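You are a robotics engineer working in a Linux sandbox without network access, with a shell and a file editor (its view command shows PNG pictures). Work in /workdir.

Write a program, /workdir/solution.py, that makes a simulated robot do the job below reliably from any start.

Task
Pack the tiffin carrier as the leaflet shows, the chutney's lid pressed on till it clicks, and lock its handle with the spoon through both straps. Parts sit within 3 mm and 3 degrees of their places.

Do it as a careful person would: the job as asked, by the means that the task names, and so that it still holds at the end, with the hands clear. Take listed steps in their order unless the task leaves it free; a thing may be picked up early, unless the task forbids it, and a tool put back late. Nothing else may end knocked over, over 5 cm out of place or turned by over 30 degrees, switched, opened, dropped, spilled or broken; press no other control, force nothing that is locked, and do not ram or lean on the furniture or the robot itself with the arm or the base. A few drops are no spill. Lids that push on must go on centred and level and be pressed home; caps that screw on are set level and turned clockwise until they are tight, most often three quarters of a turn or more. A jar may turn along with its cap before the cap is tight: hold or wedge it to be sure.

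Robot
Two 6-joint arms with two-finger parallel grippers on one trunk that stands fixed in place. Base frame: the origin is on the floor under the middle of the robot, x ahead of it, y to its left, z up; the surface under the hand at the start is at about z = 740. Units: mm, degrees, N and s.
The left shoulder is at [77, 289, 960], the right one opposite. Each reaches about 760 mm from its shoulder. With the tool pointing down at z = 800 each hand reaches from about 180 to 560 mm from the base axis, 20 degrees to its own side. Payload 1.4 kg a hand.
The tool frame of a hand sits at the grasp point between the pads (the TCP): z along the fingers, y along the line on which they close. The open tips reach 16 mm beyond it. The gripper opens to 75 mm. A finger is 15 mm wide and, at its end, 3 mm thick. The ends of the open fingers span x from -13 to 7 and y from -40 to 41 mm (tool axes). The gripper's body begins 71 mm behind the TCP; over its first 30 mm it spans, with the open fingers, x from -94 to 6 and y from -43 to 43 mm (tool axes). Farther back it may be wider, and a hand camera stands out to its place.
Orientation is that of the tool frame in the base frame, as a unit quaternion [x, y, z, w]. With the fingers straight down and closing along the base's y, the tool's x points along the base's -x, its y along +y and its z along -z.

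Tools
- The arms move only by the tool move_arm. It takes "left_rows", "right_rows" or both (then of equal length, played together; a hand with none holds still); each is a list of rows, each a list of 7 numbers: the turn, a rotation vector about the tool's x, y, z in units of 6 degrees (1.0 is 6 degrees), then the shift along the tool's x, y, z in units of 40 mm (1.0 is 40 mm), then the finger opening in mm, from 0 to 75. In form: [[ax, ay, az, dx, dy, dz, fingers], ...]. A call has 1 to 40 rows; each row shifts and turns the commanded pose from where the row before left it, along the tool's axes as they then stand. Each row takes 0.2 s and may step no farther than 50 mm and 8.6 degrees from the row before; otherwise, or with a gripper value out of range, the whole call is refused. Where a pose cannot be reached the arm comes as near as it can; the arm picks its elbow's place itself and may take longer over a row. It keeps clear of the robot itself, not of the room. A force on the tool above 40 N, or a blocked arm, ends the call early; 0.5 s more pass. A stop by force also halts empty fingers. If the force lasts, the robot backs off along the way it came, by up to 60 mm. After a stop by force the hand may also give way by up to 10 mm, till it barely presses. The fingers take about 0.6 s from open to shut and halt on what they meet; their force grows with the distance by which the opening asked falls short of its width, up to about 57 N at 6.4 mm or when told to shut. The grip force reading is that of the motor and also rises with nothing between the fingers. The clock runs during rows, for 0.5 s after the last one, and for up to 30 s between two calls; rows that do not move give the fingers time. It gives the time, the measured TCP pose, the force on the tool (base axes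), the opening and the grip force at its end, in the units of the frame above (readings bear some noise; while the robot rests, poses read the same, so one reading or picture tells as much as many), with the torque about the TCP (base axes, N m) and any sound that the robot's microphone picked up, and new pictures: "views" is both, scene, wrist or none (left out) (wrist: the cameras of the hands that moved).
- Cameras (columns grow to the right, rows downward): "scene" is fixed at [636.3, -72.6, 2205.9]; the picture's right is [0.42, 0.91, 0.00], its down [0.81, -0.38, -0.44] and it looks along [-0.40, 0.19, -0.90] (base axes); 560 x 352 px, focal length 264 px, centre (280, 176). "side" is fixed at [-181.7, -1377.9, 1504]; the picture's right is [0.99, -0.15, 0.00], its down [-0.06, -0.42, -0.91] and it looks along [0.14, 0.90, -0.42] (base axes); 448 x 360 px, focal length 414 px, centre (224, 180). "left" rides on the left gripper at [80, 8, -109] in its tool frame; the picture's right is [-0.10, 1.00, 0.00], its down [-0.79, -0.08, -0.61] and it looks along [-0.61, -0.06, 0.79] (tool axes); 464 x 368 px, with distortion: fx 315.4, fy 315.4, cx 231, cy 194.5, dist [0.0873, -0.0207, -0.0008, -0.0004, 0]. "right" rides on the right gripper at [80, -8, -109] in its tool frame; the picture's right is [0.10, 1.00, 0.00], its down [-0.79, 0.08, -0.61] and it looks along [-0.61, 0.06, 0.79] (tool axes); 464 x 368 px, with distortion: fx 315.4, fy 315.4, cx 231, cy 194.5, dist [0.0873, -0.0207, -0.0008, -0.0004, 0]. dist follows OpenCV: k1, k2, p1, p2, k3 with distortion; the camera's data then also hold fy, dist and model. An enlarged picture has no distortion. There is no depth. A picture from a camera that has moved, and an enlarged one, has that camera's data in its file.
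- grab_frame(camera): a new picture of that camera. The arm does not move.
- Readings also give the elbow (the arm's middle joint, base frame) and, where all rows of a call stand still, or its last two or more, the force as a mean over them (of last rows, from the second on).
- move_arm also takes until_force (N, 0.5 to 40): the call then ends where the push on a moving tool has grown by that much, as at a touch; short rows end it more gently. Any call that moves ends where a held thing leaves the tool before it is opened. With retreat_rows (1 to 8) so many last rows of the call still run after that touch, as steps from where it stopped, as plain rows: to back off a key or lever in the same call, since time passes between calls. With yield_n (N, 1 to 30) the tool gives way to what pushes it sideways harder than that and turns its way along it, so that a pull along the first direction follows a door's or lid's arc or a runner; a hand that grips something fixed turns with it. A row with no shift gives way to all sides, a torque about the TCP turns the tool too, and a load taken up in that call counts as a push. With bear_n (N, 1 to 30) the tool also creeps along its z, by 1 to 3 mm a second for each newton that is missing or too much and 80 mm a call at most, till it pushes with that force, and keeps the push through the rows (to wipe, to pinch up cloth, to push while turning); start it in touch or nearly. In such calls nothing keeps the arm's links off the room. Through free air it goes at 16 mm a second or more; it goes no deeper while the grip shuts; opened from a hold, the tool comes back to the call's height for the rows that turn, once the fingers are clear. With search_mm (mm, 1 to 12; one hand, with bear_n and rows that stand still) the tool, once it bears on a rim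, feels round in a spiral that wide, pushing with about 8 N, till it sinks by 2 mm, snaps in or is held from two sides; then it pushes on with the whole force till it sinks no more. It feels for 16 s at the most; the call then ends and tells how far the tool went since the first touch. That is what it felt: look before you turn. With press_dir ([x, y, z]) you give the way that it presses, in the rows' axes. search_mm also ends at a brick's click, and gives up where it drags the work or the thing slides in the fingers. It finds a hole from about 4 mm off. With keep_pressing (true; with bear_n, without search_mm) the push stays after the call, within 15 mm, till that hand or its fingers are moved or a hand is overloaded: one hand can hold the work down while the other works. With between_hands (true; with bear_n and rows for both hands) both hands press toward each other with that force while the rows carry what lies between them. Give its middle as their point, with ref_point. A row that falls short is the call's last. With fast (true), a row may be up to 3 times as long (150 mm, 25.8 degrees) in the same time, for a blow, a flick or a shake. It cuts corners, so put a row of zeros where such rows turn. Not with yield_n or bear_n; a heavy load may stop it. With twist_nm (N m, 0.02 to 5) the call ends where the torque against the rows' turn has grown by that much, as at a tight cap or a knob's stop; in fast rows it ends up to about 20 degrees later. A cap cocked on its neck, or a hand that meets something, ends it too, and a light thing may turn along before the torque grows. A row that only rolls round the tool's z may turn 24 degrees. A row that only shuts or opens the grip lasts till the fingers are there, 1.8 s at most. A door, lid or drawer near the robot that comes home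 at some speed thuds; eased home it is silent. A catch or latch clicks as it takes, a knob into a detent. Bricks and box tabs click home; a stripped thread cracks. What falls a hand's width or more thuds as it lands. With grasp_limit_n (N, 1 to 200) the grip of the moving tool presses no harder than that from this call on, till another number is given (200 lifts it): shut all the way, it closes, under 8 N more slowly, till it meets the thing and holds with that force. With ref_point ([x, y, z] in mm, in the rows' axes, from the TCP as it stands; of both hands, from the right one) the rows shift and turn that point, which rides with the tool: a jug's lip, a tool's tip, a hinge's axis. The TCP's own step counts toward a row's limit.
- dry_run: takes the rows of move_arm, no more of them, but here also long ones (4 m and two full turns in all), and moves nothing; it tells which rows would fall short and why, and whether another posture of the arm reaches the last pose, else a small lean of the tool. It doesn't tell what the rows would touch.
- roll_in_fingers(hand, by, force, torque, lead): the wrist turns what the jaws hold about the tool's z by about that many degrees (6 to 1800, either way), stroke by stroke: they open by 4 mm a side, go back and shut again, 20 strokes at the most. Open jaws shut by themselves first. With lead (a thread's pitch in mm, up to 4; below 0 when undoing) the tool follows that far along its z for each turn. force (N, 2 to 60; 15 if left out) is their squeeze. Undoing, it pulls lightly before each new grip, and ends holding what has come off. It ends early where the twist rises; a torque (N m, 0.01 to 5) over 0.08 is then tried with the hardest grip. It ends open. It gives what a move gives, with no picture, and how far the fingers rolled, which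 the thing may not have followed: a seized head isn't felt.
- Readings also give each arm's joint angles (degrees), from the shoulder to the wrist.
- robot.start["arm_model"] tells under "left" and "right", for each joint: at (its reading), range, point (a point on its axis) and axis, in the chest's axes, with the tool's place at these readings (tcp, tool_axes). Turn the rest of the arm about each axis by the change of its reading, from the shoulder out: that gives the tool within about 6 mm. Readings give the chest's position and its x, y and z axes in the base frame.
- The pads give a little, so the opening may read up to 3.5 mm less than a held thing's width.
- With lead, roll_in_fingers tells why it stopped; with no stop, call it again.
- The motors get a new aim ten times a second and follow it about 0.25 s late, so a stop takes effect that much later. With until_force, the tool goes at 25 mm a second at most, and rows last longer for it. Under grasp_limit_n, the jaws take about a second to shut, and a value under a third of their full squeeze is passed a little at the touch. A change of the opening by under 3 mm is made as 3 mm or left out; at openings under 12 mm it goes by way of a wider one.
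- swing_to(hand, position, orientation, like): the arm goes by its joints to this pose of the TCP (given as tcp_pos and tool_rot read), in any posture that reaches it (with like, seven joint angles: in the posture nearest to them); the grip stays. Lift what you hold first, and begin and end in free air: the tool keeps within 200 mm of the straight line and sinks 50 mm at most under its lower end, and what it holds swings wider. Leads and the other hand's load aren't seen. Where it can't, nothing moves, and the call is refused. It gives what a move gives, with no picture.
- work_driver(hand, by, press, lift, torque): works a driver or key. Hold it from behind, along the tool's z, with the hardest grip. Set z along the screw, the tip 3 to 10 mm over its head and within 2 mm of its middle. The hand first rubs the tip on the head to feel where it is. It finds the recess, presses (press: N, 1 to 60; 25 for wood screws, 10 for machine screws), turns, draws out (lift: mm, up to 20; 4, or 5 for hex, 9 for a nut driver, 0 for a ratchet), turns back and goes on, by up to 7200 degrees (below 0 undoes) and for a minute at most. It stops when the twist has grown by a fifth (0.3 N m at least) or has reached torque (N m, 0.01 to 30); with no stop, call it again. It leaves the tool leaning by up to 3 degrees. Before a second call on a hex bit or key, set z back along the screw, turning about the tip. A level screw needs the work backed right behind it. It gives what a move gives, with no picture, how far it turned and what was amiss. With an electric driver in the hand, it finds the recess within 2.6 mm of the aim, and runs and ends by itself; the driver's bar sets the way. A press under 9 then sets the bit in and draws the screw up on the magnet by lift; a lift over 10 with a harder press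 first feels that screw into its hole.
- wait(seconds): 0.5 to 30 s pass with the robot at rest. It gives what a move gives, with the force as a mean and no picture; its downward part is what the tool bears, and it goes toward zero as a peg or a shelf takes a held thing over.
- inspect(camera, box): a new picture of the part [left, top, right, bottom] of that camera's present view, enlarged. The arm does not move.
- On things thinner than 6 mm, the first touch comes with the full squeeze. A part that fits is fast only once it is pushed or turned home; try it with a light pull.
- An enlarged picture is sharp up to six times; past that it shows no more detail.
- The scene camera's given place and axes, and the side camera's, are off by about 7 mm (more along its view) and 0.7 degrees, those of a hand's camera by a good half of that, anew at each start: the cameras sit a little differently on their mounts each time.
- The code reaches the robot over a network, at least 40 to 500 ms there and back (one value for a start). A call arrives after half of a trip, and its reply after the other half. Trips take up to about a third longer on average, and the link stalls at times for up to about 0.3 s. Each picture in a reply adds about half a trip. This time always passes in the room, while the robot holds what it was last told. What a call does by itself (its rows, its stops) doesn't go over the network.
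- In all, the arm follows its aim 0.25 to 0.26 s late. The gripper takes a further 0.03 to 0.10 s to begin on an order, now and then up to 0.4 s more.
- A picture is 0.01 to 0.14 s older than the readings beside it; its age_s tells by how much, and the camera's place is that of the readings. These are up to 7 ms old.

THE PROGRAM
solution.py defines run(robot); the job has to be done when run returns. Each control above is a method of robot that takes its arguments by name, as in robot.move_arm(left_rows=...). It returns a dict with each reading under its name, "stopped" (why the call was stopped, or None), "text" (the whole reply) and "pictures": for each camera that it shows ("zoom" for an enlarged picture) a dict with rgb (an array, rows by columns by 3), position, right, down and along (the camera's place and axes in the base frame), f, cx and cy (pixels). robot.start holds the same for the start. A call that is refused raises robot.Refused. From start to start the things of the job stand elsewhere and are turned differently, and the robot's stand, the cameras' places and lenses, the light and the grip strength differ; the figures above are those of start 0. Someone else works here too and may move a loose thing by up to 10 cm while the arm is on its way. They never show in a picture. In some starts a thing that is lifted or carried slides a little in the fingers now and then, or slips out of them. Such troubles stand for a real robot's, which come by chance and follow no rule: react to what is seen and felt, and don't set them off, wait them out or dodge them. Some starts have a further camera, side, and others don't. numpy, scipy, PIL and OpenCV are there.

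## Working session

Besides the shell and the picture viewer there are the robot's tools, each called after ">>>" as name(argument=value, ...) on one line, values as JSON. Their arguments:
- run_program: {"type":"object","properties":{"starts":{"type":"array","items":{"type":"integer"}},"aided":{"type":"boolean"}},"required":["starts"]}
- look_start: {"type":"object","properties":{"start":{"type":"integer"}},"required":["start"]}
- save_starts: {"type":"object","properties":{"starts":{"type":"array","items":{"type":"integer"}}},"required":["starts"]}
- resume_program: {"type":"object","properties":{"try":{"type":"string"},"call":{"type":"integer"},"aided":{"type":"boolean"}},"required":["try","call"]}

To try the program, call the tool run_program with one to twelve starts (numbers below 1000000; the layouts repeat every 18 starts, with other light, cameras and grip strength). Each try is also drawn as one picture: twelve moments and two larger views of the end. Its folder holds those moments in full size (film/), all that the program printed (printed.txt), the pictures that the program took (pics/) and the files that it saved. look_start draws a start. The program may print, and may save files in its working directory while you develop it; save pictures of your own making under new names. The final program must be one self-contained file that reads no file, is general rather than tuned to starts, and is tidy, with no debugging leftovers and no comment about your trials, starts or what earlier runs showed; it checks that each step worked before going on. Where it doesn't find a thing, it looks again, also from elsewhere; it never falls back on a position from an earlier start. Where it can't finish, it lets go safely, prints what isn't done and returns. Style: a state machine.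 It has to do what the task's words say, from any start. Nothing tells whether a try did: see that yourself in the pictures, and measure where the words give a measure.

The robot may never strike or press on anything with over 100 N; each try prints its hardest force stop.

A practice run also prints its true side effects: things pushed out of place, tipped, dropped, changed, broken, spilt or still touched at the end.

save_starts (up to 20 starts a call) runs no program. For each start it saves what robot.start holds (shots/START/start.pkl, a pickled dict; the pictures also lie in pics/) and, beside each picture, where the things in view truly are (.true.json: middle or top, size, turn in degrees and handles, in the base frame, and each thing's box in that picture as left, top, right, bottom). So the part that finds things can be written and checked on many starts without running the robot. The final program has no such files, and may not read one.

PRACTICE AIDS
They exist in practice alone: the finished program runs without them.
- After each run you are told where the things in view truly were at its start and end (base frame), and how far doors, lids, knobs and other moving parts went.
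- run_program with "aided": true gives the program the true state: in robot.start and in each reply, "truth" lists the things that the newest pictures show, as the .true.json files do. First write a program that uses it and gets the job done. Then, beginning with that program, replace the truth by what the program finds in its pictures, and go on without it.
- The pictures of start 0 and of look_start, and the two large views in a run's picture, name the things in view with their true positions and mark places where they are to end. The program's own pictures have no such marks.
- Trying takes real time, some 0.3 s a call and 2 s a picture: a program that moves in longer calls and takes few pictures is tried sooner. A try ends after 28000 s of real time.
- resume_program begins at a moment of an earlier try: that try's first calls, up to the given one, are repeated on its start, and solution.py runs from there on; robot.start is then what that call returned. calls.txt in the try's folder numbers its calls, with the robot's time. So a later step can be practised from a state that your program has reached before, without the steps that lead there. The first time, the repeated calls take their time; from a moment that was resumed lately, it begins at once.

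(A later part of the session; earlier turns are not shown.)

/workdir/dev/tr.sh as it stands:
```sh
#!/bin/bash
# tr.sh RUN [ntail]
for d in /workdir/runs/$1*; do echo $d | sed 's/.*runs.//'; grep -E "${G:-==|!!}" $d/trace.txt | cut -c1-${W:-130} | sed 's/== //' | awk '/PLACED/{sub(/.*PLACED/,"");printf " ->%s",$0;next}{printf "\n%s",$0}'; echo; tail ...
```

>>> run_program(starts=[23,33,35,36,39,44,46,47,48,50])

```text
start 23: the program ran to its end; ended at 2581 s after 1132 calls; force stops 0; side effects: none; picture: runs/045_start23/film.png
truly, at the start (base frame, mm): carrier frame middle [441.0, -73.0, 824.0], turned -77.0 degrees; tiffin tin middle [278.0, 93.0, 763.0], turned 92.0 degrees; tiffin tin middle [300.0, 290.0, 763.0], turned 92.0 degrees; tiffin tin middle [633.0, 309.0, 763.0], turned -92.0 degrees; shallow tiffin lid middle [454.0, 159.0, 748.0], turned 82.0 degrees; fried paddu dumpling middle [305.0, -185.0, 757.0], turned 57.0 degrees; fried paddu dumpling middle [303.0, -422.0, 757.0], turned 45.0 degrees; fried paddu dumpling middle [373.0, -446.0, 753.0], turned 80.0 degrees; fried paddu dumpling middle [579.0, -5.0, 753.0], turned 32.0 degrees; small idli middle [373.0, -300.0, 754.0], turned 63.0 degrees; small idli middle [508.0, -356.0, 753.0], turned -83.0 degrees; small idli middle [374.0, -224.0, 754.0], turned 160.0 degrees; boondi laddu middle [668.0, -337.0, 755.0], turned -45.0 degrees; boondi laddu middle [569.0, -401.0, 755.0], turned 21.0 degrees; chutney cup middle [293.0, -17.0, 754.0], turned 103.0 degrees; carrier handle middle [577.0, 136.0, 763.0], turned -107.0 degrees
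truly, at the end (base frame, mm): carrier frame middle [441.0, -73.0, 824.0], turned -77.0 degrees; tiffin tin middle [442.0, -73.0, 767.0], turned 46.0 degrees; tiffin tin middle [442.0, -73.0, 809.0], turned -46.0 degrees; tiffin tin middle [443.0, -74.0, 851.0], turned -153.0 degrees; shallow tiffin lid middle [442.0, -74.0, 878.0], turned 64.0 degrees; fried paddu dumpling middle [458.0, -45.0, 761.0], turned 161.0 degrees; fried paddu dumpling middle [415.0, -56.0, 761.0], turned 100.0 degrees; fried paddu dumpling middle [425.0, -100.0, 761.0], turned 47.0 degrees; fried paddu dumpling middle [469.0, -90.0, 761.0], turned -168.0 degrees; small idli middle [422.0, -52.0, 800.0], turned 122.0 degrees; small idli middle [471.0, -66.0, 800.0], turned -56.0 degrees; small idli middle [434.0, -101.0, 800.0], turned -37.0 degrees; boondi laddu middle [425.0, -102.0, 847.0], turned -38.0 degrees; boondi laddu middle [413.0, -56.0, 847.0], turned 117.0 degrees; chutney cup middle [459.0, -69.0, 846.0], turned 58.0 degrees; carrier handle middle [441.0, -74.0, 910.0], turned -77.0 degrees

start 33: the program ran to its end; ended at 2217 s after 953 calls; force stops 0; side effects: none; picture: runs/045_start33/film.png
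truly, at the start (base frame, mm): carrier frame middle [387.0, 149.0, 824.0], turned -102.0 degrees; tiffin tin middle [255.0, 318.0, 763.0], turned 99.0 degrees; tiffin tin middle [269.0, 484.0, 763.0], turned 93.0 degrees; tiffin tin middle [442.0, 589.0, 763.0], turned -21.0 degrees; shallow tiffin lid middle [424.0, 347.0, 748.0], turned 96.0 degrees; fried paddu dumpling middle [276.0, 35.0, 757.0], turned 2.0 degrees; fried paddu dumpling middle [269.0, -145.0, 757.0], turned 87.0 degrees; fried paddu dumpling middle [292.0, -250.0, 753.0], turned 139.0 degrees; fried paddu dumpling middle [338.0, 25.0, 757.0], turned 116.0 degrees; small idli middle [259.0, -37.0, 754.0], turned 50.0 degrees; small idli middle [402.0, -195.0, 754.0], turned 22.0 degrees; small idli middle [409.0, 22.0, 754.0], turned 165.0 degrees; boondi laddu middle [418.0, -94.0, 759.0], turned 173.0 degrees; boondi laddu middle [532.0, -215.0, 755.0], turned -155.0 degrees; chutney cup middle [251.0, 195.0, 754.0], turned -133.0 degrees; carrier handle middle [532.0, 321.0, 763.0], turned -96.0 degrees
truly, at the end (base frame, mm): carrier frame middle [387.0, 149.0, 824.0], turned -102.0 degrees; tiffin tin middle [387.0, 149.0, 809.0], turned -93.0 degrees; tiffin tin middle [386.0, 149.0, 767.0], turned -65.0 degrees; tiffin tin middle [388.0, 148.0, 851.0], turned -44.0 degrees; shallow tiffin lid middle [387.0, 148.0, 879.0], turned 105.0 degrees; fried paddu dumpling middle [360.0, 133.0, 761.0], turned 36.0 degrees; fried paddu dumpling middle [413.0, 167.0, 761.0], turned -152.0 degrees; fried paddu dumpling middle [369.0, 176.0, 761.0], turned -33.0 degrees; fried paddu dumpling middle [404.0, 121.0, 761.0], turned 110.0 degrees; small idli middle [368.0, 127.0, 800.0], turned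 43.0 degrees; small idli middle [416.0, 142.0, 800.0], turned 70.0 degrees; small idli middle [378.0, 177.0, 800.0], turned -107.0 degrees; boondi laddu middle [359.0, 131.0, 847.0], turned 131.0 degrees; boondi laddu middle [368.0, 178.0, 847.0], turned -62.0 degrees; carrier handle middle [387.0, 149.0, 911.0], turned 77.0 degrees; long locking spoon middle [382.0, 134.0, 890.0], turned -102.0 degrees

start 35: the program ran to its end; ended at 2168 s after 999 calls; force stops 0; side effects: none; picture: runs/045_start35/film.png
truly, at the start (base frame, mm): carrier frame middle [422.0, 87.0, 824.0], turned -94.0 degrees; tiffin tin middle [266.0, 261.0, 763.0], turned 91.0 degrees; tiffin tin middle [291.0, 405.0, 763.0], turned 91.0 degrees; tiffin tin middle [449.0, 458.0, 763.0], turned 94.0 degrees; shallow tiffin lid middle [461.0, 271.0, 748.0], turned 83.0 degrees; fried paddu dumpling middle [287.0, -29.0, 757.0], turned -131.0 degrees; fried paddu dumpling middle [276.0, -133.0, 757.0], turned -50.0 degrees; fried paddu dumpling middle [273.0, -212.0, 757.0], turned -13.0 degrees; fried paddu dumpling middle [414.0, -281.0, 754.0], turned 71.0 degrees; small idli middle [361.0, -92.0, 754.0], turned 110.0 degrees; small idli middle [488.0, -266.0, 753.0], turned -63.0 degrees; small idli middle [458.0, -36.0, 754.0], turned -90.0 degrees; boondi laddu middle [436.0, -138.0, 759.0], turned 172.0 degrees; boondi laddu middle [642.0, -189.0, 755.0], turned 147.0 degrees; chutney cup middle [559.0, 86.0, 754.0], turned -67.0 degrees; carrier handle middle [581.0, 433.0, 763.0], turned -102.0 degrees
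truly, at the end (base frame, mm): carrier frame middle [422.0, 87.0, 824.0], turned -94.0 degrees; tiffin tin middle [423.0, 87.0, 851.0], turned -35.0 degrees; tiffin tin middle [422.0, 87.0, 767.0], turned -102.0 degrees; tiffin tin middle [422.0, 88.0, 809.0], turned 50.0 degrees; shallow tiffin lid middle [424.0, 88.0, 878.0], turned -18.0 degrees; fried paddu dumpling middle [400.0, 110.0, 761.0], turned -144.0 degrees; small idli middle [452.0, 86.0, 800.0], turned -83.0 degrees; boondi laddu middle [398.0, 65.0, 847.0], turned 88.0 degrees; boondi laddu middle [399.0, 113.0, 847.0], turned -112.0 degrees; chutney cup middle [441.0, 85.0, 846.0], turned -1.0 degrees; carrier handle middle [423.0, 87.0, 910.0], turned 86.0 degrees; long locking spoon middle [421.0, 72.0, 890.0], turned -93.0 degrees; noodle sieve middle [493.0, 665.0, 746.0], turned 90.0 degrees

start 36: the program ran to its end; ended at 2172 s after 975 calls; force stops 0; side effects: none; picture: runs/045_start36/film.png
truly, at the start (base frame, mm): carrier frame middle [400.0, 45.0, 824.0], turned -77.0 degrees; tiffin tin middle [242.0, 222.0, 763.0], turned 76.0 degrees; tiffin tin middle [258.0, 403.0, 763.0], turned 104.0 degrees; tiffin tin middle [424.0, 420.0, 763.0], turned 96.0 degrees; shallow tiffin lid middle [396.0, 254.0, 748.0], turned 90.0 degrees; fried paddu dumpling middle [223.0, -103.0, 757.0], turned -90.0 degrees; fried paddu dumpling middle [301.0, -208.0, 757.0], turned -8.0 degrees; fried paddu dumpling middle [393.0, -349.0, 753.0], turned -135.0 degrees; fried paddu dumpling middle [549.0, -273.0, 753.0], turned 15.0 degrees; small idli middle [297.0, -79.0, 754.0], turned 14.0 degrees; small idli middle [204.0, -273.0, 754.0], turned 3.0 degrees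; small idli middle [391.0, -93.0, 754.0], turned -115.0 degrees; boondi laddu middle [376.0, -196.0, 759.0], turned 169.0 degrees; boondi laddu middle [503.0, -190.0, 755.0], turned 53.0 degrees; chutney cup middle [225.0, 79.0, 754.0], turned 61.0 degrees; carrier handle middle [558.0, 206.0, 763.0], turned 84.0 degrees
truly, at the end (base frame, mm): carrier frame middle [400.0, 45.0, 824.0], turned -77.0 degrees; tiffin tin middle [399.0, 44.0, 851.0], turned 79.0 degrees; tiffin tin middle [399.0, 44.0, 809.0], turned -42.0 degrees; tiffin tin middle [399.0, 44.0, 767.0], turned 49.0 degrees; shallow tiffin lid middle [399.0, 43.0, 879.0], turned 83.0 degrees; fried paddu dumpling middle [383.0, 16.0, 761.0], turned 13.0 degrees; fried paddu dumpling middle [373.0, 62.0, 761.0], turned 5.0 degrees; fried paddu dumpling middle [416.0, 71.0, 761.0], turned -102.0 degrees; fried paddu dumpling middle [426.0, 26.0, 761.0], turned -43.0 degrees; small idli middle [380.0, 65.0, 800.0], turned -8.0 degrees; small idli middle [427.0, 51.0, 800.0], turned -134.0 degrees; small idli middle [392.0, 16.0, 800.0], turned 93.0 degrees; boondi laddu middle [371.0, 62.0, 847.0], turned -163.0 degrees; boondi laddu middle [382.0, 16.0, 847.0], turned 0.0 degrees; chutney cup middle [417.0, 48.0, 846.0], turned -34.0 degrees; carrier handle middle [401.0, 45.0, 911.0], turned 103.0 degrees

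start 39: the program ran to its end; ended at 2372 s after 1144 calls; force stops 0; side effects: none; picture: runs/045_start39/film.png
truly, at the start (base frame, mm): carrier frame middle [479.0, -60.0, 824.0], turned -101.0 degrees; tiffin tin middle [347.0, 101.0, 763.0], turned 86.0 degrees; tiffin tin middle [327.0, 260.0, 763.0], turned 80.0 degrees; tiffin tin middle [497.0, 312.0, 763.0], turned 102.0 degrees; shallow tiffin lid middle [502.0, 133.0, 748.0], turned 83.0 degrees; fried paddu dumpling middle [377.0, -216.0, 757.0], turned -18.0 degrees; fried paddu dumpling middle [376.0, -307.0, 757.0], turned -94.0 degrees; fried paddu dumpling middle [314.0, -379.0, 757.0], turned -13.0 degrees; fried paddu dumpling middle [394.0, -446.0, 753.0], turned 131.0 degrees; small idli middle [361.0, -111.0, 750.0], turned 1.0 degrees; small idli middle [394.0, -382.0, 754.0], turned 98.0 degrees; small idli middle [515.0, -195.0, 754.0], turned 161.0 degrees; boondi laddu middle [593.0, -413.0, 755.0], turned -156.0 degrees; boondi laddu middle [516.0, -404.0, 759.0], turned 54.0 degrees; chutney cup middle [321.0, -33.0, 754.0], turned -24.0 degrees; carrier handle middle [662.0, 201.0, 763.0], turned -86.0 degrees
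truly, at the end (base frame, mm): carrier frame middle [479.0, -60.0, 824.0], turned -101.0 degrees; tiffin tin middle [479.0, -60.0, 767.0], turned 77.0 degrees; tiffin tin middle [479.0, -61.0, 851.0], turned -65.0 degrees; tiffin tin middle [479.0, -60.0, 809.0], turned 60.0 degrees; shallow tiffin lid middle [479.0, -60.0, 878.0], turned 56.0 degrees; fried paddu dumpling middle [497.0, -87.0, 761.0], turned 4.0 degrees; fried paddu dumpling middle [462.0, -33.0, 761.0], turned 54.0 degrees; fried paddu dumpling middle [453.0, -79.0, 761.0], turned -4.0 degrees; fried paddu dumpling middle [506.0, -43.0, 761.0], turned -156.0 degrees; small idli middle [470.0, -31.0, 800.0], turned -9.0 degrees; small idli middle [460.0, -81.0, 800.0], turned -108.0 degrees; small idli middle [509.0, -65.0, 800.0], turned 139.0 degrees; boondi laddu middle [460.0, -32.0, 847.0], turned -38.0 degrees; boondi laddu middle [451.0, -80.0, 847.0], turned 13.0 degrees; chutney cup middle [497.0, -64.0, 846.0], turned -75.0 degrees; carrier handle middle [480.0, -62.0, 910.0], turned -101.0 degrees

start 44: the program ran to its end; ended at 2288 s after 1036 calls; force stops 0; side effects: none; picture: runs/045_start44/film.png
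truly, at the start (base frame, mm): carrier frame middle [452.0, 80.0, 824.0], turned -93.0 degrees; tiffin tin middle [279.0, 251.0, 763.0], turned 104.0 degrees; tiffin tin middle [299.0, 444.0, 763.0], turned 68.0 degrees; tiffin tin middle [516.0, 524.0, 763.0], turned -7.0 degrees; shallow tiffin lid middle [484.0, 283.0, 748.0], turned 101.0 degrees; fried paddu dumpling middle [314.0, -15.0, 757.0], turned 147.0 degrees; fried paddu dumpling middle [305.0, -156.0, 757.0], turned 90.0 degrees; fried paddu dumpling middle [548.0, -241.0, 753.0], turned 8.0 degrees; fried paddu dumpling middle [614.0, 139.0, 753.0], turned 90.0 degrees; small idli middle [380.0, -143.0, 754.0], turned 63.0 degrees; small idli middle [465.0, -213.0, 754.0], turned -2.0 degrees; small idli middle [460.0, -32.0, 754.0], turned 109.0 degrees; boondi laddu middle [460.0, -143.0, 759.0], turned 174.0 degrees; boondi laddu middle [642.0, -224.0, 755.0], turned 76.0 degrees; chutney cup middle [305.0, 135.0, 754.0], turned -178.0 degrees; carrier handle middle [688.0, 378.0, 763.0], turned 0.0 degrees
truly, at the end (base frame, mm): carrier frame middle [452.0, 80.0, 824.0], turned -93.0 degrees; tiffin tin middle [452.0, 80.0, 809.0], turned -46.0 degrees; tiffin tin middle [452.0, 80.0, 767.0], turned -87.0 degrees; tiffin tin middle [452.0, 81.0, 851.0], turned -20.0 degrees; shallow tiffin lid middle [453.0, 81.0, 878.0], turned 57.0 degrees; fried paddu dumpling middle [430.0, 59.0, 761.0], turned 115.0 degrees; fried paddu dumpling middle [432.0, 105.0, 761.0], turned 118.0 degrees; fried paddu dumpling middle [476.0, 102.0, 761.0], turned 74.0 degrees; fried paddu dumpling middle [474.0, 57.0, 761.0], turned 32.0 degrees; small idli middle [437.0, 56.0, 800.0], turned 35.0 degrees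; small idli middle [439.0, 106.0, 800.0], turned 51.0 degrees; small idli middle [481.0, 80.0, 800.0], turned 36.0 degrees; boondi laddu middle [429.0, 58.0, 847.0], turned 107.0 degrees; boondi laddu middle [431.0, 106.0, 847.0], turned -127.0 degrees; chutney cup middle [472.0, 80.0, 846.0], turned -81.0 degrees; carrier handle middle [453.0, 80.0, 910.0], turned -93.0 degrees

start 46: the program ran to its end; ended at 2196 s after 1013 calls; force stops 0; side effects: none; picture: runs/045_start46/film.png
truly, at the start (base frame, mm): carrier frame middle [432.0, 100.0, 824.0], turned -87.0 degrees; tiffin tin middle [270.0, 282.0, 763.0], turned 92.0 degrees; tiffin tin middle [287.0, 429.0, 763.0], turned 89.0 degrees; tiffin tin middle [494.0, 515.0, 763.0], turned 99.0 degrees; shallow tiffin lid middle [452.0, 291.0, 748.0], turned 103.0 degrees; fried paddu dumpling middle [292.0, -62.0, 757.0], turned -86.0 degrees; fried paddu dumpling middle [365.0, -18.0, 757.0], turned 37.0 degrees; fried paddu dumpling middle [565.0, -267.0, 753.0], turned -147.0 degrees; fried paddu dumpling middle [544.0, 57.0, 753.0], turned 11.0 degrees; small idli middle [546.0, 150.0, 750.0], turned -103.0 degrees; small idli middle [373.0, -110.0, 754.0], turned -28.0 degrees; small idli middle [294.0, -222.0, 754.0], turned 28.0 degrees; boondi laddu middle [451.0, -144.0, 759.0], turned 173.0 degrees; boondi laddu middle [687.0, -187.0, 755.0], turned -174.0 degrees; chutney cup middle [254.0, 137.0, 754.0], turned 90.0 degrees; carrier handle middle [580.0, 343.0, 763.0], turned -72.0 degrees
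truly, at the end (base frame, mm): carrier frame middle [432.0, 100.0, 824.0], turned -87.0 degrees; tiffin tin middle [432.0, 99.0, 809.0], turned -75.0 degrees; tiffin tin middle [431.0, 100.0, 767.0], turned -89.0 degrees; tiffin tin middle [432.0, 100.0, 851.0], turned 94.0 degrees; shallow tiffin lid middle [433.0, 100.0, 879.0], turned -6.0 degrees; fried paddu dumpling middle [407.0, 123.0, 761.0], turned 7.0 degrees; fried paddu dumpling middle [411.0, 76.0, 761.0], turned 177.0 degrees; fried paddu dumpling middle [453.0, 124.0, 761.0], turned -78.0 degrees; fried paddu dumpling middle [455.0, 79.0, 761.0], turned -5.0 degrees; small idli middle [420.0, 74.0, 800.0], turned -154.0 degrees; small idli middle [417.0, 125.0, 800.0], turned 100.0 degrees; small idli middle [462.0, 102.0, 800.0], turned 102.0 degrees; boondi laddu middle [407.0, 122.0, 847.0], turned -127.0 degrees; boondi laddu middle [410.0, 74.0, 847.0], turned 51.0 degrees; carrier handle middle [432.0, 101.0, 911.0], turned -86.0 degrees; long locking spoon middle [431.0, 85.0, 890.0], turned -86.0 degrees

start 47: the program ran to its end; ended at 3046 s after 1413 calls; force stops 0; side effects: tf paddu1 broken; picture: runs/045_start47/film.png
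truly, at the start (base frame, mm): carrier frame middle [500.0, 10.0, 824.0], turned -108.0 degrees; tiffin tin middle [339.0, 143.0, 763.0], turned 89.0 degrees; tiffin tin middle [355.0, 292.0, 763.0], turned 80.0 degrees; tiffin tin middle [512.0, 355.0, 763.0], turned 83.0 degrees; shallow tiffin lid middle [550.0, 193.0, 748.0], turned 108.0 degrees; fried paddu dumpling middle [323.0, -156.0, 757.0], turned -84.0 degrees; fried paddu dumpling middle [323.0, -236.0, 757.0], turned -47.0 degrees; fried paddu dumpling middle [324.0, -316.0, 757.0], turned -10.0 degrees; fried paddu dumpling middle [505.0, -355.0, 757.0], turned -35.0 degrees; small idli middle [472.0, -132.0, 754.0], turned -61.0 degrees; small idli middle [417.0, -336.0, 754.0], turned -125.0 degrees; small idli middle [635.0, -354.0, 750.0], turned 63.0 degrees; boondi laddu middle [483.0, -235.0, 759.0], turned 175.0 degrees; boondi laddu middle [365.0, -67.0, 756.0], turned -62.0 degrees; chutney cup middle [294.0, 25.0, 754.0], turned 84.0 degrees; carrier handle middle [727.0, 256.0, 763.0], turned 6.0 degrees
truly, at the end (base frame, mm): carrier frame middle [500.0, 10.0, 824.0], turned -108.0 degrees; tiffin tin middle [500.0, 9.0, 767.0], turned -11.0 degrees; tiffin tin middle [499.0, 8.0, 851.0], turned 77.0 degrees; tiffin tin middle [499.0, 9.0, 809.0], turned 15.0 degrees; shallow tiffin lid middle [499.0, 8.0, 878.0], turned 100.0 degrees; fried paddu dumpling middle [471.0, -6.0, 761.0], turned -121.0 degrees; fried paddu dumpling middle [526.0, 25.0, 761.0], turned -64.0 degrees; fried paddu dumpling middle [486.0, 39.0, 761.0], turned -59.0 degrees; fried paddu dumpling middle [514.0, -20.0, 761.0], turned -37.0 degrees; small idli middle [478.0, -11.0, 800.0], turned -129.0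 degrees; small idli middle [493.0, 38.0, 800.0], turned 19.0 degrees; small idli middle [528.0, 2.0, 800.0], turned 54.0 degrees; boondi laddu middle [484.0, 40.0, 847.0], turned -88.0 degrees; boondi laddu middle [470.0, -6.0, 848.0], turned 43.0 degrees; chutney cup middle [516.0, 4.0, 846.0], turned 146.0 degrees; carrier handle middle [501.0, 10.0, 910.0], turned -108.0 degrees

start 48: the program ran to its end; ended at 2144 s after 928 calls; force stops 0; side effects: none; picture: runs/045_start48/film.png
truly, at the start (base frame, mm): carrier frame middle [490.0, 10.0, 824.0], turned -77.0 degrees; tiffin tin middle [360.0, 174.0, 763.0], turned 84.0 degrees; tiffin tin middle [340.0, 334.0, 763.0], turned 94.0 degrees; tiffin tin middle [540.0, 418.0, 763.0], turned -31.0 degrees; shallow tiffin lid middle [556.0, 171.0, 748.0], turned -81.0 degrees; fried paddu dumpling middle [352.0, -145.0, 757.0], turned -96.0 degrees; fried paddu dumpling middle [508.0, -128.0, 757.0], turned -81.0 degrees; fried paddu dumpling middle [366.0, -222.0, 757.0], turned -103.0 degrees; fried paddu dumpling middle [430.0, -161.0, 757.0], turned 15.0 degrees; small idli middle [514.0, -396.0, 753.0], turned 135.0 degrees; small idli middle [431.0, -288.0, 754.0], turned -6.0 degrees; small idli middle [501.0, -233.0, 754.0], turned -83.0 degrees; boondi laddu middle [667.0, -255.0, 755.0], turned 119.0 degrees; boondi laddu middle [723.0, -325.0, 755.0], turned 136.0 degrees; chutney cup middle [355.0, 50.0, 754.0], turned 86.0 degrees; carrier handle middle [666.0, 33.0, 763.0], turned 86.0 degrees
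truly, at the end (base frame, mm): carrier frame middle [490.0, 9.0, 824.0], turned -77.0 degrees; tiffin tin middle [488.0, 8.0, 809.0], turned 13.0 degrees; tiffin tin middle [489.0, 9.0, 767.0], turned -35.0 degrees; tiffin tin middle [540.0, 418.0, 763.0], turned -31.0 degrees; shallow tiffin lid middle [556.0, 171.0, 748.0], turned -81.0 degrees; fried paddu dumpling middle [472.0, -19.0, 761.0], turned -130.0 degrees; fried paddu dumpling middle [515.0, -8.0, 761.0], turned -23.0 degrees; fried paddu dumpling middle [463.0, 27.0, 761.0], turned -72.0 degrees; fried paddu dumpling middle [506.0, 36.0, 761.0], turned 93.0 degrees; small idli middle [514.0, -396.0, 753.0], turned 135.0 degrees; small idli middle [498.0, 39.0, 800.0], turned 15.0 degrees; small idli middle [481.0, -18.0, 800.0], turned -37.0 degrees; boondi laddu middle [667.0, -255.0, 755.0], turned 119.0 degrees; boondi laddu middle [723.0, -325.0, 755.0], turned 136.0 degrees; chutney cup middle [355.0, 50.0, 754.0], turned 86.0 degrees; carrier handle middle [666.0, 33.0, 763.0], turned 86.0 degrees

start 50: the program ran to its end; ended at 2595 s after 1105 calls; force stops 0; side effects: tf paddu2 broken; picture: runs/045_start50/film.png
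truly, at the start (base frame, mm): carrier frame middle [413.0, 13.0, 824.0], turned -29.0 degrees; tiffin tin middle [298.0, 207.0, 763.0], turned 102.0 degrees; tiffin tin middle [352.0, 429.0, 763.0], turned -118.0 degrees; tiffin tin middle [637.0, 369.0, 763.0], turned 122.0 degrees; shallow tiffin lid middle [465.0, 207.0, 748.0], turned -15.0 degrees; fried paddu dumpling middle [296.0, -115.0, 757.0], turned -87.0 degrees; fried paddu dumpling middle [383.0, -311.0, 757.0], turned -175.0 degrees; fried paddu dumpling middle [307.0, -298.0, 757.0], turned -82.0 degrees; fried paddu dumpling middle [376.0, -118.0, 757.0], turned 24.0 degrees; small idli middle [372.0, -198.0, 754.0], turned 61.0 degrees; small idli middle [566.0, -302.0, 750.0], turned 26.0 degrees; small idli middle [456.0, -121.0, 754.0], turned 135.0 degrees; boondi laddu middle [452.0, -201.0, 759.0], turned 172.0 degrees; boondi laddu middle [442.0, -328.0, 759.0], turned 75.0 degrees; chutney cup middle [261.0, 71.0, 754.0], turned 86.0 degrees; carrier handle middle [607.0, 94.0, 763.0], turned 93.0 degrees
truly, at the end (base frame, mm): carrier frame middle [413.0, 13.0, 824.0], turned -29.0 degrees; tiffin tin middle [413.0, 13.0, 767.0], turned 148.0 degrees; tiffin tin middle [352.0, 429.0, 763.0], turned -118.0 degrees; tiffin tin middle [637.0, 369.0, 763.0], turned 122.0 degrees; shallow tiffin lid middle [465.0, 207.0, 748.0], turned -15.0 degrees; fried paddu dumpling middle [383.0, 4.0, 761.0], turned -46.0 degrees; fried paddu dumpling middle [423.0, -17.0, 761.0], turned -173.0 degrees; fried paddu dumpling middle [417.0, 16.0, 767.0], turned 19.0 degrees; fried paddu dumpling middle [402.0, 45.0, 761.0], turned 78.0 degrees; small idli middle [372.0, -198.0, 754.0], turned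 61.0 degrees; small idli middle [566.0, -302.0, 750.0], turned 26.0 degrees; small idli middle [456.0, -121.0, 754.0], turned 135.0 degrees; boondi laddu middle [452.0, -201.0, 759.0], turned 172.0 degrees; boondi laddu middle [442.0, -328.0, 759.0], turned 75.0 degrees; chutney cup middle [261.0, 71.0, 754.0], turned 86.0 degrees; carrier handle middle [607.0, 94.0, 763.0], turned 93.0 degrees
```

```bash
cd /workdir; G='!!' W=120 dev/tr.sh 045 1
```

```text
045_start23

183 !! Setback: the paddu is not where it was
603 !! OFF [3.1 -3.2 -0.4] t0.0 
914 !! move_arm None ['heard: snap']
922 !! OFF [-1.6 1.3 -0.4] t1.0 
1132 !! The carrier is packed and locked.
1132 !! The carrier is packed and locked.
045_start33

208 !! Setback: the paddu is not where it was
772 !! move_arm None ['heard: snap']
953 !! The carrier is packed and locked.
953 !! The carrier is packed and locked.
045_start35

515 !! OFF [1.5 -4.9 2.1] t0.0 
537 !! OFF [-2 0.7 -0.6] t0.0 
806 !! move_arm None ['heard: snap']
858 !! Setback: the handle is not where it was
895 !! Setback: the handle has slid in the fingers
999 !! The carrier is packed and locked.
999 !! The carrier is packed and locked.
045_start36

106 !! Setback: the tin is not where it was
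136 !! Setback: the tin has slid in the fingers
279 !! OFF [-0.4 1.7 -0.3] t0.0 
819 !! move_arm None ['heard: snap']
975 !! The carrier is packed and locked.
975 !! The carrier is packed and locked.
045_start39

288 !! OFF [-2.3 -2 0.2] t0.0 
423 !! Setback: the tin is not where it was
760 !! OFF [-1.7 0.1 -0.1] t0.0 [11]
907 !! move_arm None ['heard: snap']
915 !! OFF [-1.5 -0.8 -0.8] t0.2 
1144 !! The carrier is packed and locked.
1144 !! The carrier is packed and locked.
045_start44

736 !! Setback: no free way for the left arm
740 !! Setback: no free way for the left arm
741 !! Setback: no free way for the left arm
744 !! Setback: the laddu is not where it was
870 !! move_arm None ['heard: snap']
1036 !! The carrier is packed and locked.
1036 !! The carrier is packed and locked.
045_start46

169 !! move_arm stopped in row 8 (left hand): the held thing left the tool; the commanded pose is now the measured one [
169 !! Setback: the left arm was stopped: stopped in row 8 (left hand): the held thing left the tool; the commanded pose
301 !! Setback: the paddu is not where it was
850 !! move_arm None ['heard: snap']
1013 !! The carrier is packed and locked.
1013 !! The carrier is packed and locked.
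045_start47

121 !! move_arm stopped in row 8 (left hand): the held thing left the tool; the commanded pose is now the measured one [
121 !! Setback: the left arm was stopped: stopped in row 8 (left hand): the held thing left the tool; the commanded pose
236 !! OFF [-1 -1.7 0.3] t0.0 [1]
278 !! Setback: the paddu has slipped out of the fingers
292 !! Setback: the paddu is not where it was
327 !! Setback: no free way for the left arm
393 !! move_arm stopped in row 6 (right hand): the held thing left the tool; the commanded pose is now the measured one 
393 !! Setback: the right arm was stopped: stopped in row 6 (right hand): the held thing left the tool; the commanded po
763 !! OFF [-3.2 1.5 -0.5] t0.0 
878 !! OFF [0.2 2 -0.9] t0.2 
948 !! OFF [2.7 -0.7 1.5] t0.0 [11]
977 !! OFF [0.2 -1.8 0.6] t0.0 [11]
1122 !! move_arm None ['heard: snap']
1131 !! OFF [2.4 1.1 0.2] t1.1 
1413 !! The carrier is packed and locked.
1413 !! The carrier is packed and locked.
045_start48

276 !! Setback: the paddu has slipped out of the fingers
401 !! OFF [-0.3 -4 0.4] t0.0 
649 !! OFF [-1.3 3 -0.5] t0.0 
687 !! Setback: the idli is not where it was
699 !! Setback: the idli is not where it was
707 !! Setback: the idli is not where it was
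715 !! Setback: the idli is not where it was
850 !! Setback: the idli is not where it was
858 !! Setback: the idli is not where it was
866 !! Setback: the idli is not where it was
928 !! Setback: the idli is not where it was
928 !! Setback: the idli is not where it was
045_start50

240 !! OFF [2.1 1.2 -0.3] t0.0 [1]
263 !! OFF [1.1 1.4 0.2] t0.0 [1]
350 !! move_arm stopped in row 15 (right hand): the held thing left the tool; the commanded pose is now the measured one
350 !! Setback: the right arm was stopped: stopped in row 15 (right hand): the held thing left the tool; the commanded p
447 !! Setback: the paddu is not to be seen
542 !! Setback: the paddu is not to be seen
694 !! Setback: the paddu is not to be seen
779 !! Setback: the paddu is not to be seen
868 !! Setback: the paddu is not to be seen
1012 !! Setback: the paddu is not to be seen
1105 !! Setback: the paddu is not to be seen
1105 !! Not done: paddu not packed, tin not packed, idli not packed, idli not packed, idli not packed, tin not packed, c
1105 !! Not done: paddu not packed, tin not packed, idli not packed, idli not packed, idli not packed, tin not packed, chutney cup
```

```bash
cd /workdir; wc -l src/*
```

```text
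   123 src/a_geometry.py
   131 src/b_shapes.py
    83 src/bb_parts.py
   308 src/c_arm.py
    87 src/d_view.py
   109 src/e_fit.py
   137 src/f_calibrate.py
   166 src/g_find.py
   263 src/h_room.py
   232 src/i_plan.py
   102 src/j_hands.py
   516 src/k_packer.py
  2257 total
```

```bash
cd /workdir; sed -n 1,270p src/k_packer.py
```

```text
# ----------------------------------------------------------------------------------------------
# The job
# ----------------------------------------------------------------------------------------------

class Step(NamedTuple):
    """A part's place on the last part of some shape, with x along the spoon toward its bowl."""
    shape: Shape
    base: Shape
    offset: tuple


LEAFLET = [
    Step(TIN, FRAME, (0, 0, 3)),
    *(Step(PADDU, TIN, (x, y, 5)) for y in (-22.6, 22.6) for x in (-22.9, 22.9)),
    Step(TIN, TIN, (0, 0, 42)),
    *(Step(IDLI, TIN, (x, y, 5)) for x, y in ((-25.7, -14.8), (25.7, -14.8), (0, 29.7))),
    Step(TIN, TIN, (0, 0, 42)),
    Step(CUP, TIN, (0, 18, 5)),
    *(Step(LADDU, TIN, (x, -24, 5)) for x in (-24, 24)),
    Step(CAP, CUP, (0, 0, 19.5)),
    Step(LID, TIN, (0, 0, 42)),
    Step(HANDLE, FRAME, (0, 0, 146)),
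    Step(SPOON, FRAME, (0, 0, 150)),
]
CUP_STEP, CAP_STEP = ([step.shape for step in LEAFLET].index(shape) for shape in (CUP, CAP))
KIT = {FRAME: 1, TIN: 3, LID: 1, HANDLE: 1, REST: 1, SPOON: 1, CUP: 1, CAP: 1, PADDU: 4, LADDU: 2, IDLI: 3}
MOST_SETBACKS = 8     # at one step
MOST_PLACINGS = 5     # of a part that lies only a little off its place
HOVER = 8.0           # height over its place at which a part is lined up
SPOON_TIP = np.array([-90, 0, 1.5])


class Packer:
    """The state machine. Each state is a method that returns the next one."""

    def __init__(self, robot):
        self.robot, self.arms = robot, [Arm(robot, side) for side in ("left", "right")]
        self.room = Room(self.arms)
        self.planner = Planner(self.room)
        self.packed, self.misses, self.missing, self.survey_views = {}, {}, [], []
        self.number, self.move, self.direct, self.goal, self.way = 0, None, True, None, None
        self.setbacks, self.placings, self.relays = Counter(), Counter(), Counter()
        self.clicked, self.unchecked = False, None

    # The carrier

    def base(self, number):
        earlier = [self.room.frame] + [self.packed[n] for n in sorted(self.packed) if n < number]
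        return [thing for thing in earlier if thing.shape is LEAFLET[number].base][-1]

    def place(self, number):
        """A part's place; halfway between where its base and the frame would have it."""
        frame, base = self.room.frame.pose, self.base(number)
        middle = base.pose[:3, 3] + (frame - base.pose)[:3, 3] * [0.5, 0.5, 0]
        if base.shape is CUP:
            middle = (self.place(CUP_STEP) if self.clicked else base.pose)[:3, 3]
        return pose(frame[:3, :3], middle) @ shift(*LEAFLET[number].offset)

    def target(self):
        """Where the present part is let go. Fingers have no room beside food that is all the way down."""
        return shift(z=HOVER * LEAFLET[self.number].shape.soft) @ self.place(self.number)

    def miss(self, number, part):
        """How far a part is off its place. What matters most for one that nests is that it is all the way down."""
        x, y, z = (part.pose - self.place(number))[:3, 3]
        off = (0.75 * x, 0.75 * y, 1.3 * z) if part.shape in (TIN, LID) else (x, y, max(abs(z) - 1.5, 0))
        return max(length(np.array(off)), 1.2 * tilt_of(part.pose))

    def slides(self, shape):
        """Whether nothing guides a part into its place. The lid, once pressed on, moves with its cup."""
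        return shape in CONTENTS and (shape is not CAP or self.clicked)

    def parts(self):
        return [self.room.frame, *self.packed.values()]

    def top(self):
        """The uppermost of frame, tins and lid."""
        return max((part for part in self.parts() if part.shape in (FRAME, TIN, LID)), key=lambda part: part.pose[2, 3])

    def shift_carrier(self, change):
        for thing in [thing for thing in self.room.things if self.room.on_carrier(thing.pose)]:
            thing.pose = change @ thing.pose

    def carrier_shift(self, view, turned_by):
        """How far from where it is thought to be a view shows the carrier."""
        part = self.top() if LEAFLET[self.number].shape in CONTENTS or view.arm.held else self.room.frame
        seen = Thing(part.shape, part.pose)
        try:
            refit(self.room, seen, [view], [2.5, 2.5, 1, 0, 0, turned_by * (part.shape is FRAME)], original=part)
        except Lost:
            raise Lost(self.room.frame) from None
        return shift(*(seen.pose - part.pose)[:3, 3])

    def align(self, views, turned_by):
        """Corrects where views were taken from, so that they agree about the carrier."""
        for view in views:
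            back = inverse(self.carrier_shift(view, turned_by))
            view.pose, view.hand = back @ view.pose, back @ view.hand

    def measure_carrier(self, views):
        """Takes the carrier to stand where the first view shows it."""
        change = self.carrier_shift(views[0], turned_by=1.5)
        self.shift_carrier(change)
        self.align(views[1:], turned_by=1.5)
        if LEAFLET[self.number].shape not in CONTENTS or length(change[:3, 3]) > 4:
            refit(self.room, self.room.frame, views, [0.7, 0.7, 0, 0, 0, 1.5])

    def landmarks(self):
        """The points of the carrier that matter for the present step."""
        shape, top = LEAFLET[self.number].shape, self.top()
        rim = transform(top.pose, 60 * around(24) + top.shape.rings[-1][3] * EZ)
        straps = transform(self.room.frame.pose, grid([-63.5, 63.5], [-11, 11], np.linspace(150, FRAME.top, 6)))
        return np.vstack([rim, straps]) if shape not in CONTENTS else rim

    # States

    def run(self):
        state = self.survey
        while state:
            state = self.step(state)

    def step(self, state):
        try:
            return state()
        except (Setback, self.robot.Refused) as setback:
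            print("Setback:", setback)
            self.setbacks[self.number] += 1
            if isinstance(setback, Lost):
                self.forget(setback.thing)
            if state in (self.fetch, self.nudge, self.lower):
                self.planner.failed.append((self.way if state == self.lower else self.move.to_thing)[-1])
            return self.recover if self.setbacks[self.number] < 2 * MOST_SETBACKS else self.give_up

    def survey(self):
        """Calibrates the arms and finds everything on the table."""
        room, views = self.room, self.survey_views
        views += room.tour(with_leaflet=True)
        calibration = Calibration(self.arms, views)
        calibration.solve()
        for arm in self.arms:
            arm.table_colour = table_colour([view for view in views if view.arm is arm])
        things, leaflet = [], find_leaflet(calibration.points, room.rng)
        for shape, count in KIT.items():
            near = things[0].pose[:3, 3] if things and shape is not TIN else None
            things += find(shape, views, [leaflet, *things], count, near=near)
            if not things:
                raise Setback("the frame is not to be seen")
        level = levelling(things)
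        for arm in self.arms:
            arm.levelling = level
        room.fixtures[1] = leaflet
        room.add([Thing(t.shape, upright(transform(level, t.pose[:3, 3]), heading_of(t.pose[:3, 0]))) for t in things])
        room.frame, room.floor, room.bare = room.things[0], TABLE_Z, bare_spots(views, room.things)
        self.missing = [(shape, None) for shape, count in KIT.items() if shape is not REST
                        for _ in range(count - sum(thing.shape is shape for thing in things))]
        views.clear()
        return self.orient

    def orient(self):
        """Settles from which of its two like sides the carrier is to take the spoon."""
        def ease_of(at):
            place, spoon = at @ shift(*LEAFLET[-1].offset), Thing(SPOON, at)
            back = self.room.way_off(SPOON, place)
            return max(self.planner.placings(arm, [spoon], GRIPS[SPOON], place, back)[0].max() for arm in self.arms) - 1.5 * at[1, 0]

        self.room.frame.pose = max(turned(FRAME, self.room.frame.pose, 180), key=ease_of)
        return self.choose

    def choose(self):
        """Plans the move for the first step that is not done; of like food, the nearest place comes first."""
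        room, waiting = self.room, [n for n in range(len(LEAFLET)) if n not in self.packed]
        if self.missing or self.unchecked:
            return self.search if self.missing else self.check
        room.park()
        if CAP_STEP in self.packed and not self.clicked:
            return self.press
        if not waiting:
            return self.report
        shape = LEAFLET[waiting[0]].shape
        alike = itertools.takewhile(lambda n: LEAFLET[n].shape is shape, waiting)
        self.number = min(alike, key=lambda n: self.place(n)[0, 3])
        place, loose = self.target(), [thing for thing in room.things if thing.shape is shape and thing not in self.parts()]
        nearest = min(loose, key=lambda thing: length((thing.pose - place)[:3, 3]))
        self.misses[self.number] = self.miss(self.number, nearest)
        again, close = room.on_carrier(nearest.pose), self.misses[self.number] < 9
        if close and self.slides(shape):
            self.move, self.direct = self.planner.nudging(nearest), True
            if self.move:
                return self.nudge
        self.move, self.direct = self.planner.plan([nearest] if again else loose, place, not again and self.relays[self.number] < 2)
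        if not self.move and close:
            self.packed[self.number] = nearest
            return self.choose
        if not self.move:
            raise Lost(nearest)
        self.way = self.move.to_place
        self.goal = place if self.direct else self.way[-1] @ inverse(self.move.grasp)
        return self.fetch

    def fetch(self):
        """Picks the thing up and looks how it lies in the hand."""
        room, arm = self.room, self.move.arm
        seize(room, self.move)
        if not room.on_carrier(arm.held.pose):
            arm.glide(shift(z=15) @ arm.pose, step=5)
        leave(arm)
        look_in_hand(room, arm, scales=(0.5, 1, 3))
        return self.sight if self.direct else self.bring

    def nudge(self):
        """Shifts a part that lies a little off its place, without taking it out of its tin."""
        arm, thing = self.move.arm, self.move.thing
        x, y, _ = (self.place(self.number) - thing.pose)[:3, 3]
        self.placings[self.number] += 1
        seize(self.room, self.move)
        point = arm.grasp[:3, 3]
        goal = shift(*thing.pose[:3, 3] + [x, y, 2] - transform(arm.pose, point)) @ arm.pose
        arm.settle(goal, 0.5, point, loose=EZ)
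        return self.release

    def sight(self):
        """Measures the carrier with the hand that is about to put something on it."""
        room, arm, points = self.room, self.move.arm, self.landmarks()
        room.park()
        if arm.held.shape is SPOON:
            view, = room.views_of(points, FROM_ABOVE)
            room.park()
        else:
            room.travel(arm, room.sighting(arm, self.target() @ inverse(self.goal) @ self.way[0], points))
            view = arm.look_at(points)
        self.measure_carrier([view])
        if arm.held.shape is CAP:
            refit(room, self.base(self.number), [view], [1.5, 1.5, 0.3, 0, 0, 0])
        change, self.goal = self.target() @ inverse(self.goal), self.target()
        moved = length(twist_between(self.way[-1], change @ self.way[-1])) > 6
        self.way = self.planner.onward(arm, self.goal) if moved else [change @ tool for tool in self.way]
        return self.bring if self.way else self.put_aside

    def put_aside(self):
        """Finds a bare spot for the held thing."""
        arm, self.direct = self.move.arm, False
        for self.goal in self.planner.relay_spots(self.room.loads(), arm):
            self.way = self.planner.onward(arm, self.goal)
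            if self.way:
                return self.bring
        raise Setback("there is no spot for the %s" % arm.held.shape.name)

    def bring(self):
        """Brings the held thing to where its straight way into its place begins."""
        room, arm = self.room, self.move.arm
        enter(room, arm, self.way[:-1])
        threading = self.direct and arm.held.shape is SPOON
        if threading:
            self.watch()
        else:
            look_in_hand(room, arm, scales=(0.3, 1, 3))
        if length(twist_between(self.way[-1], hand_for(arm, self.goal, self.way[-1]))) > 6:
            raise Setback("the %s has slid in the fingers" % arm.held.shape.name)
        return self.thread if threading else self.lower

    def watch(self):
        """Measures with the other hand's camera how the held thing lies to the carrier."""
        room, (thing,) = self.room, self.room.loads()
        points = np.vstack([self.landmarks(), thinned(thing.skin, 24)])
        if thing.shape is SPOON:
            points = transform(thing.pose, grid(np.r_[-120:-60:10, -60:101:40], [-8, 8], [4, 14]))
        views = room.views_of(points, FROM_ABOVE, FROM_ABOVE if thing.shape in CONTENTS else FROM_BESIDE)
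        self.measure_load(views, np.repeat([1.5, 0 if thing.shape.soft else 1.5], 3))
        room.park()
```

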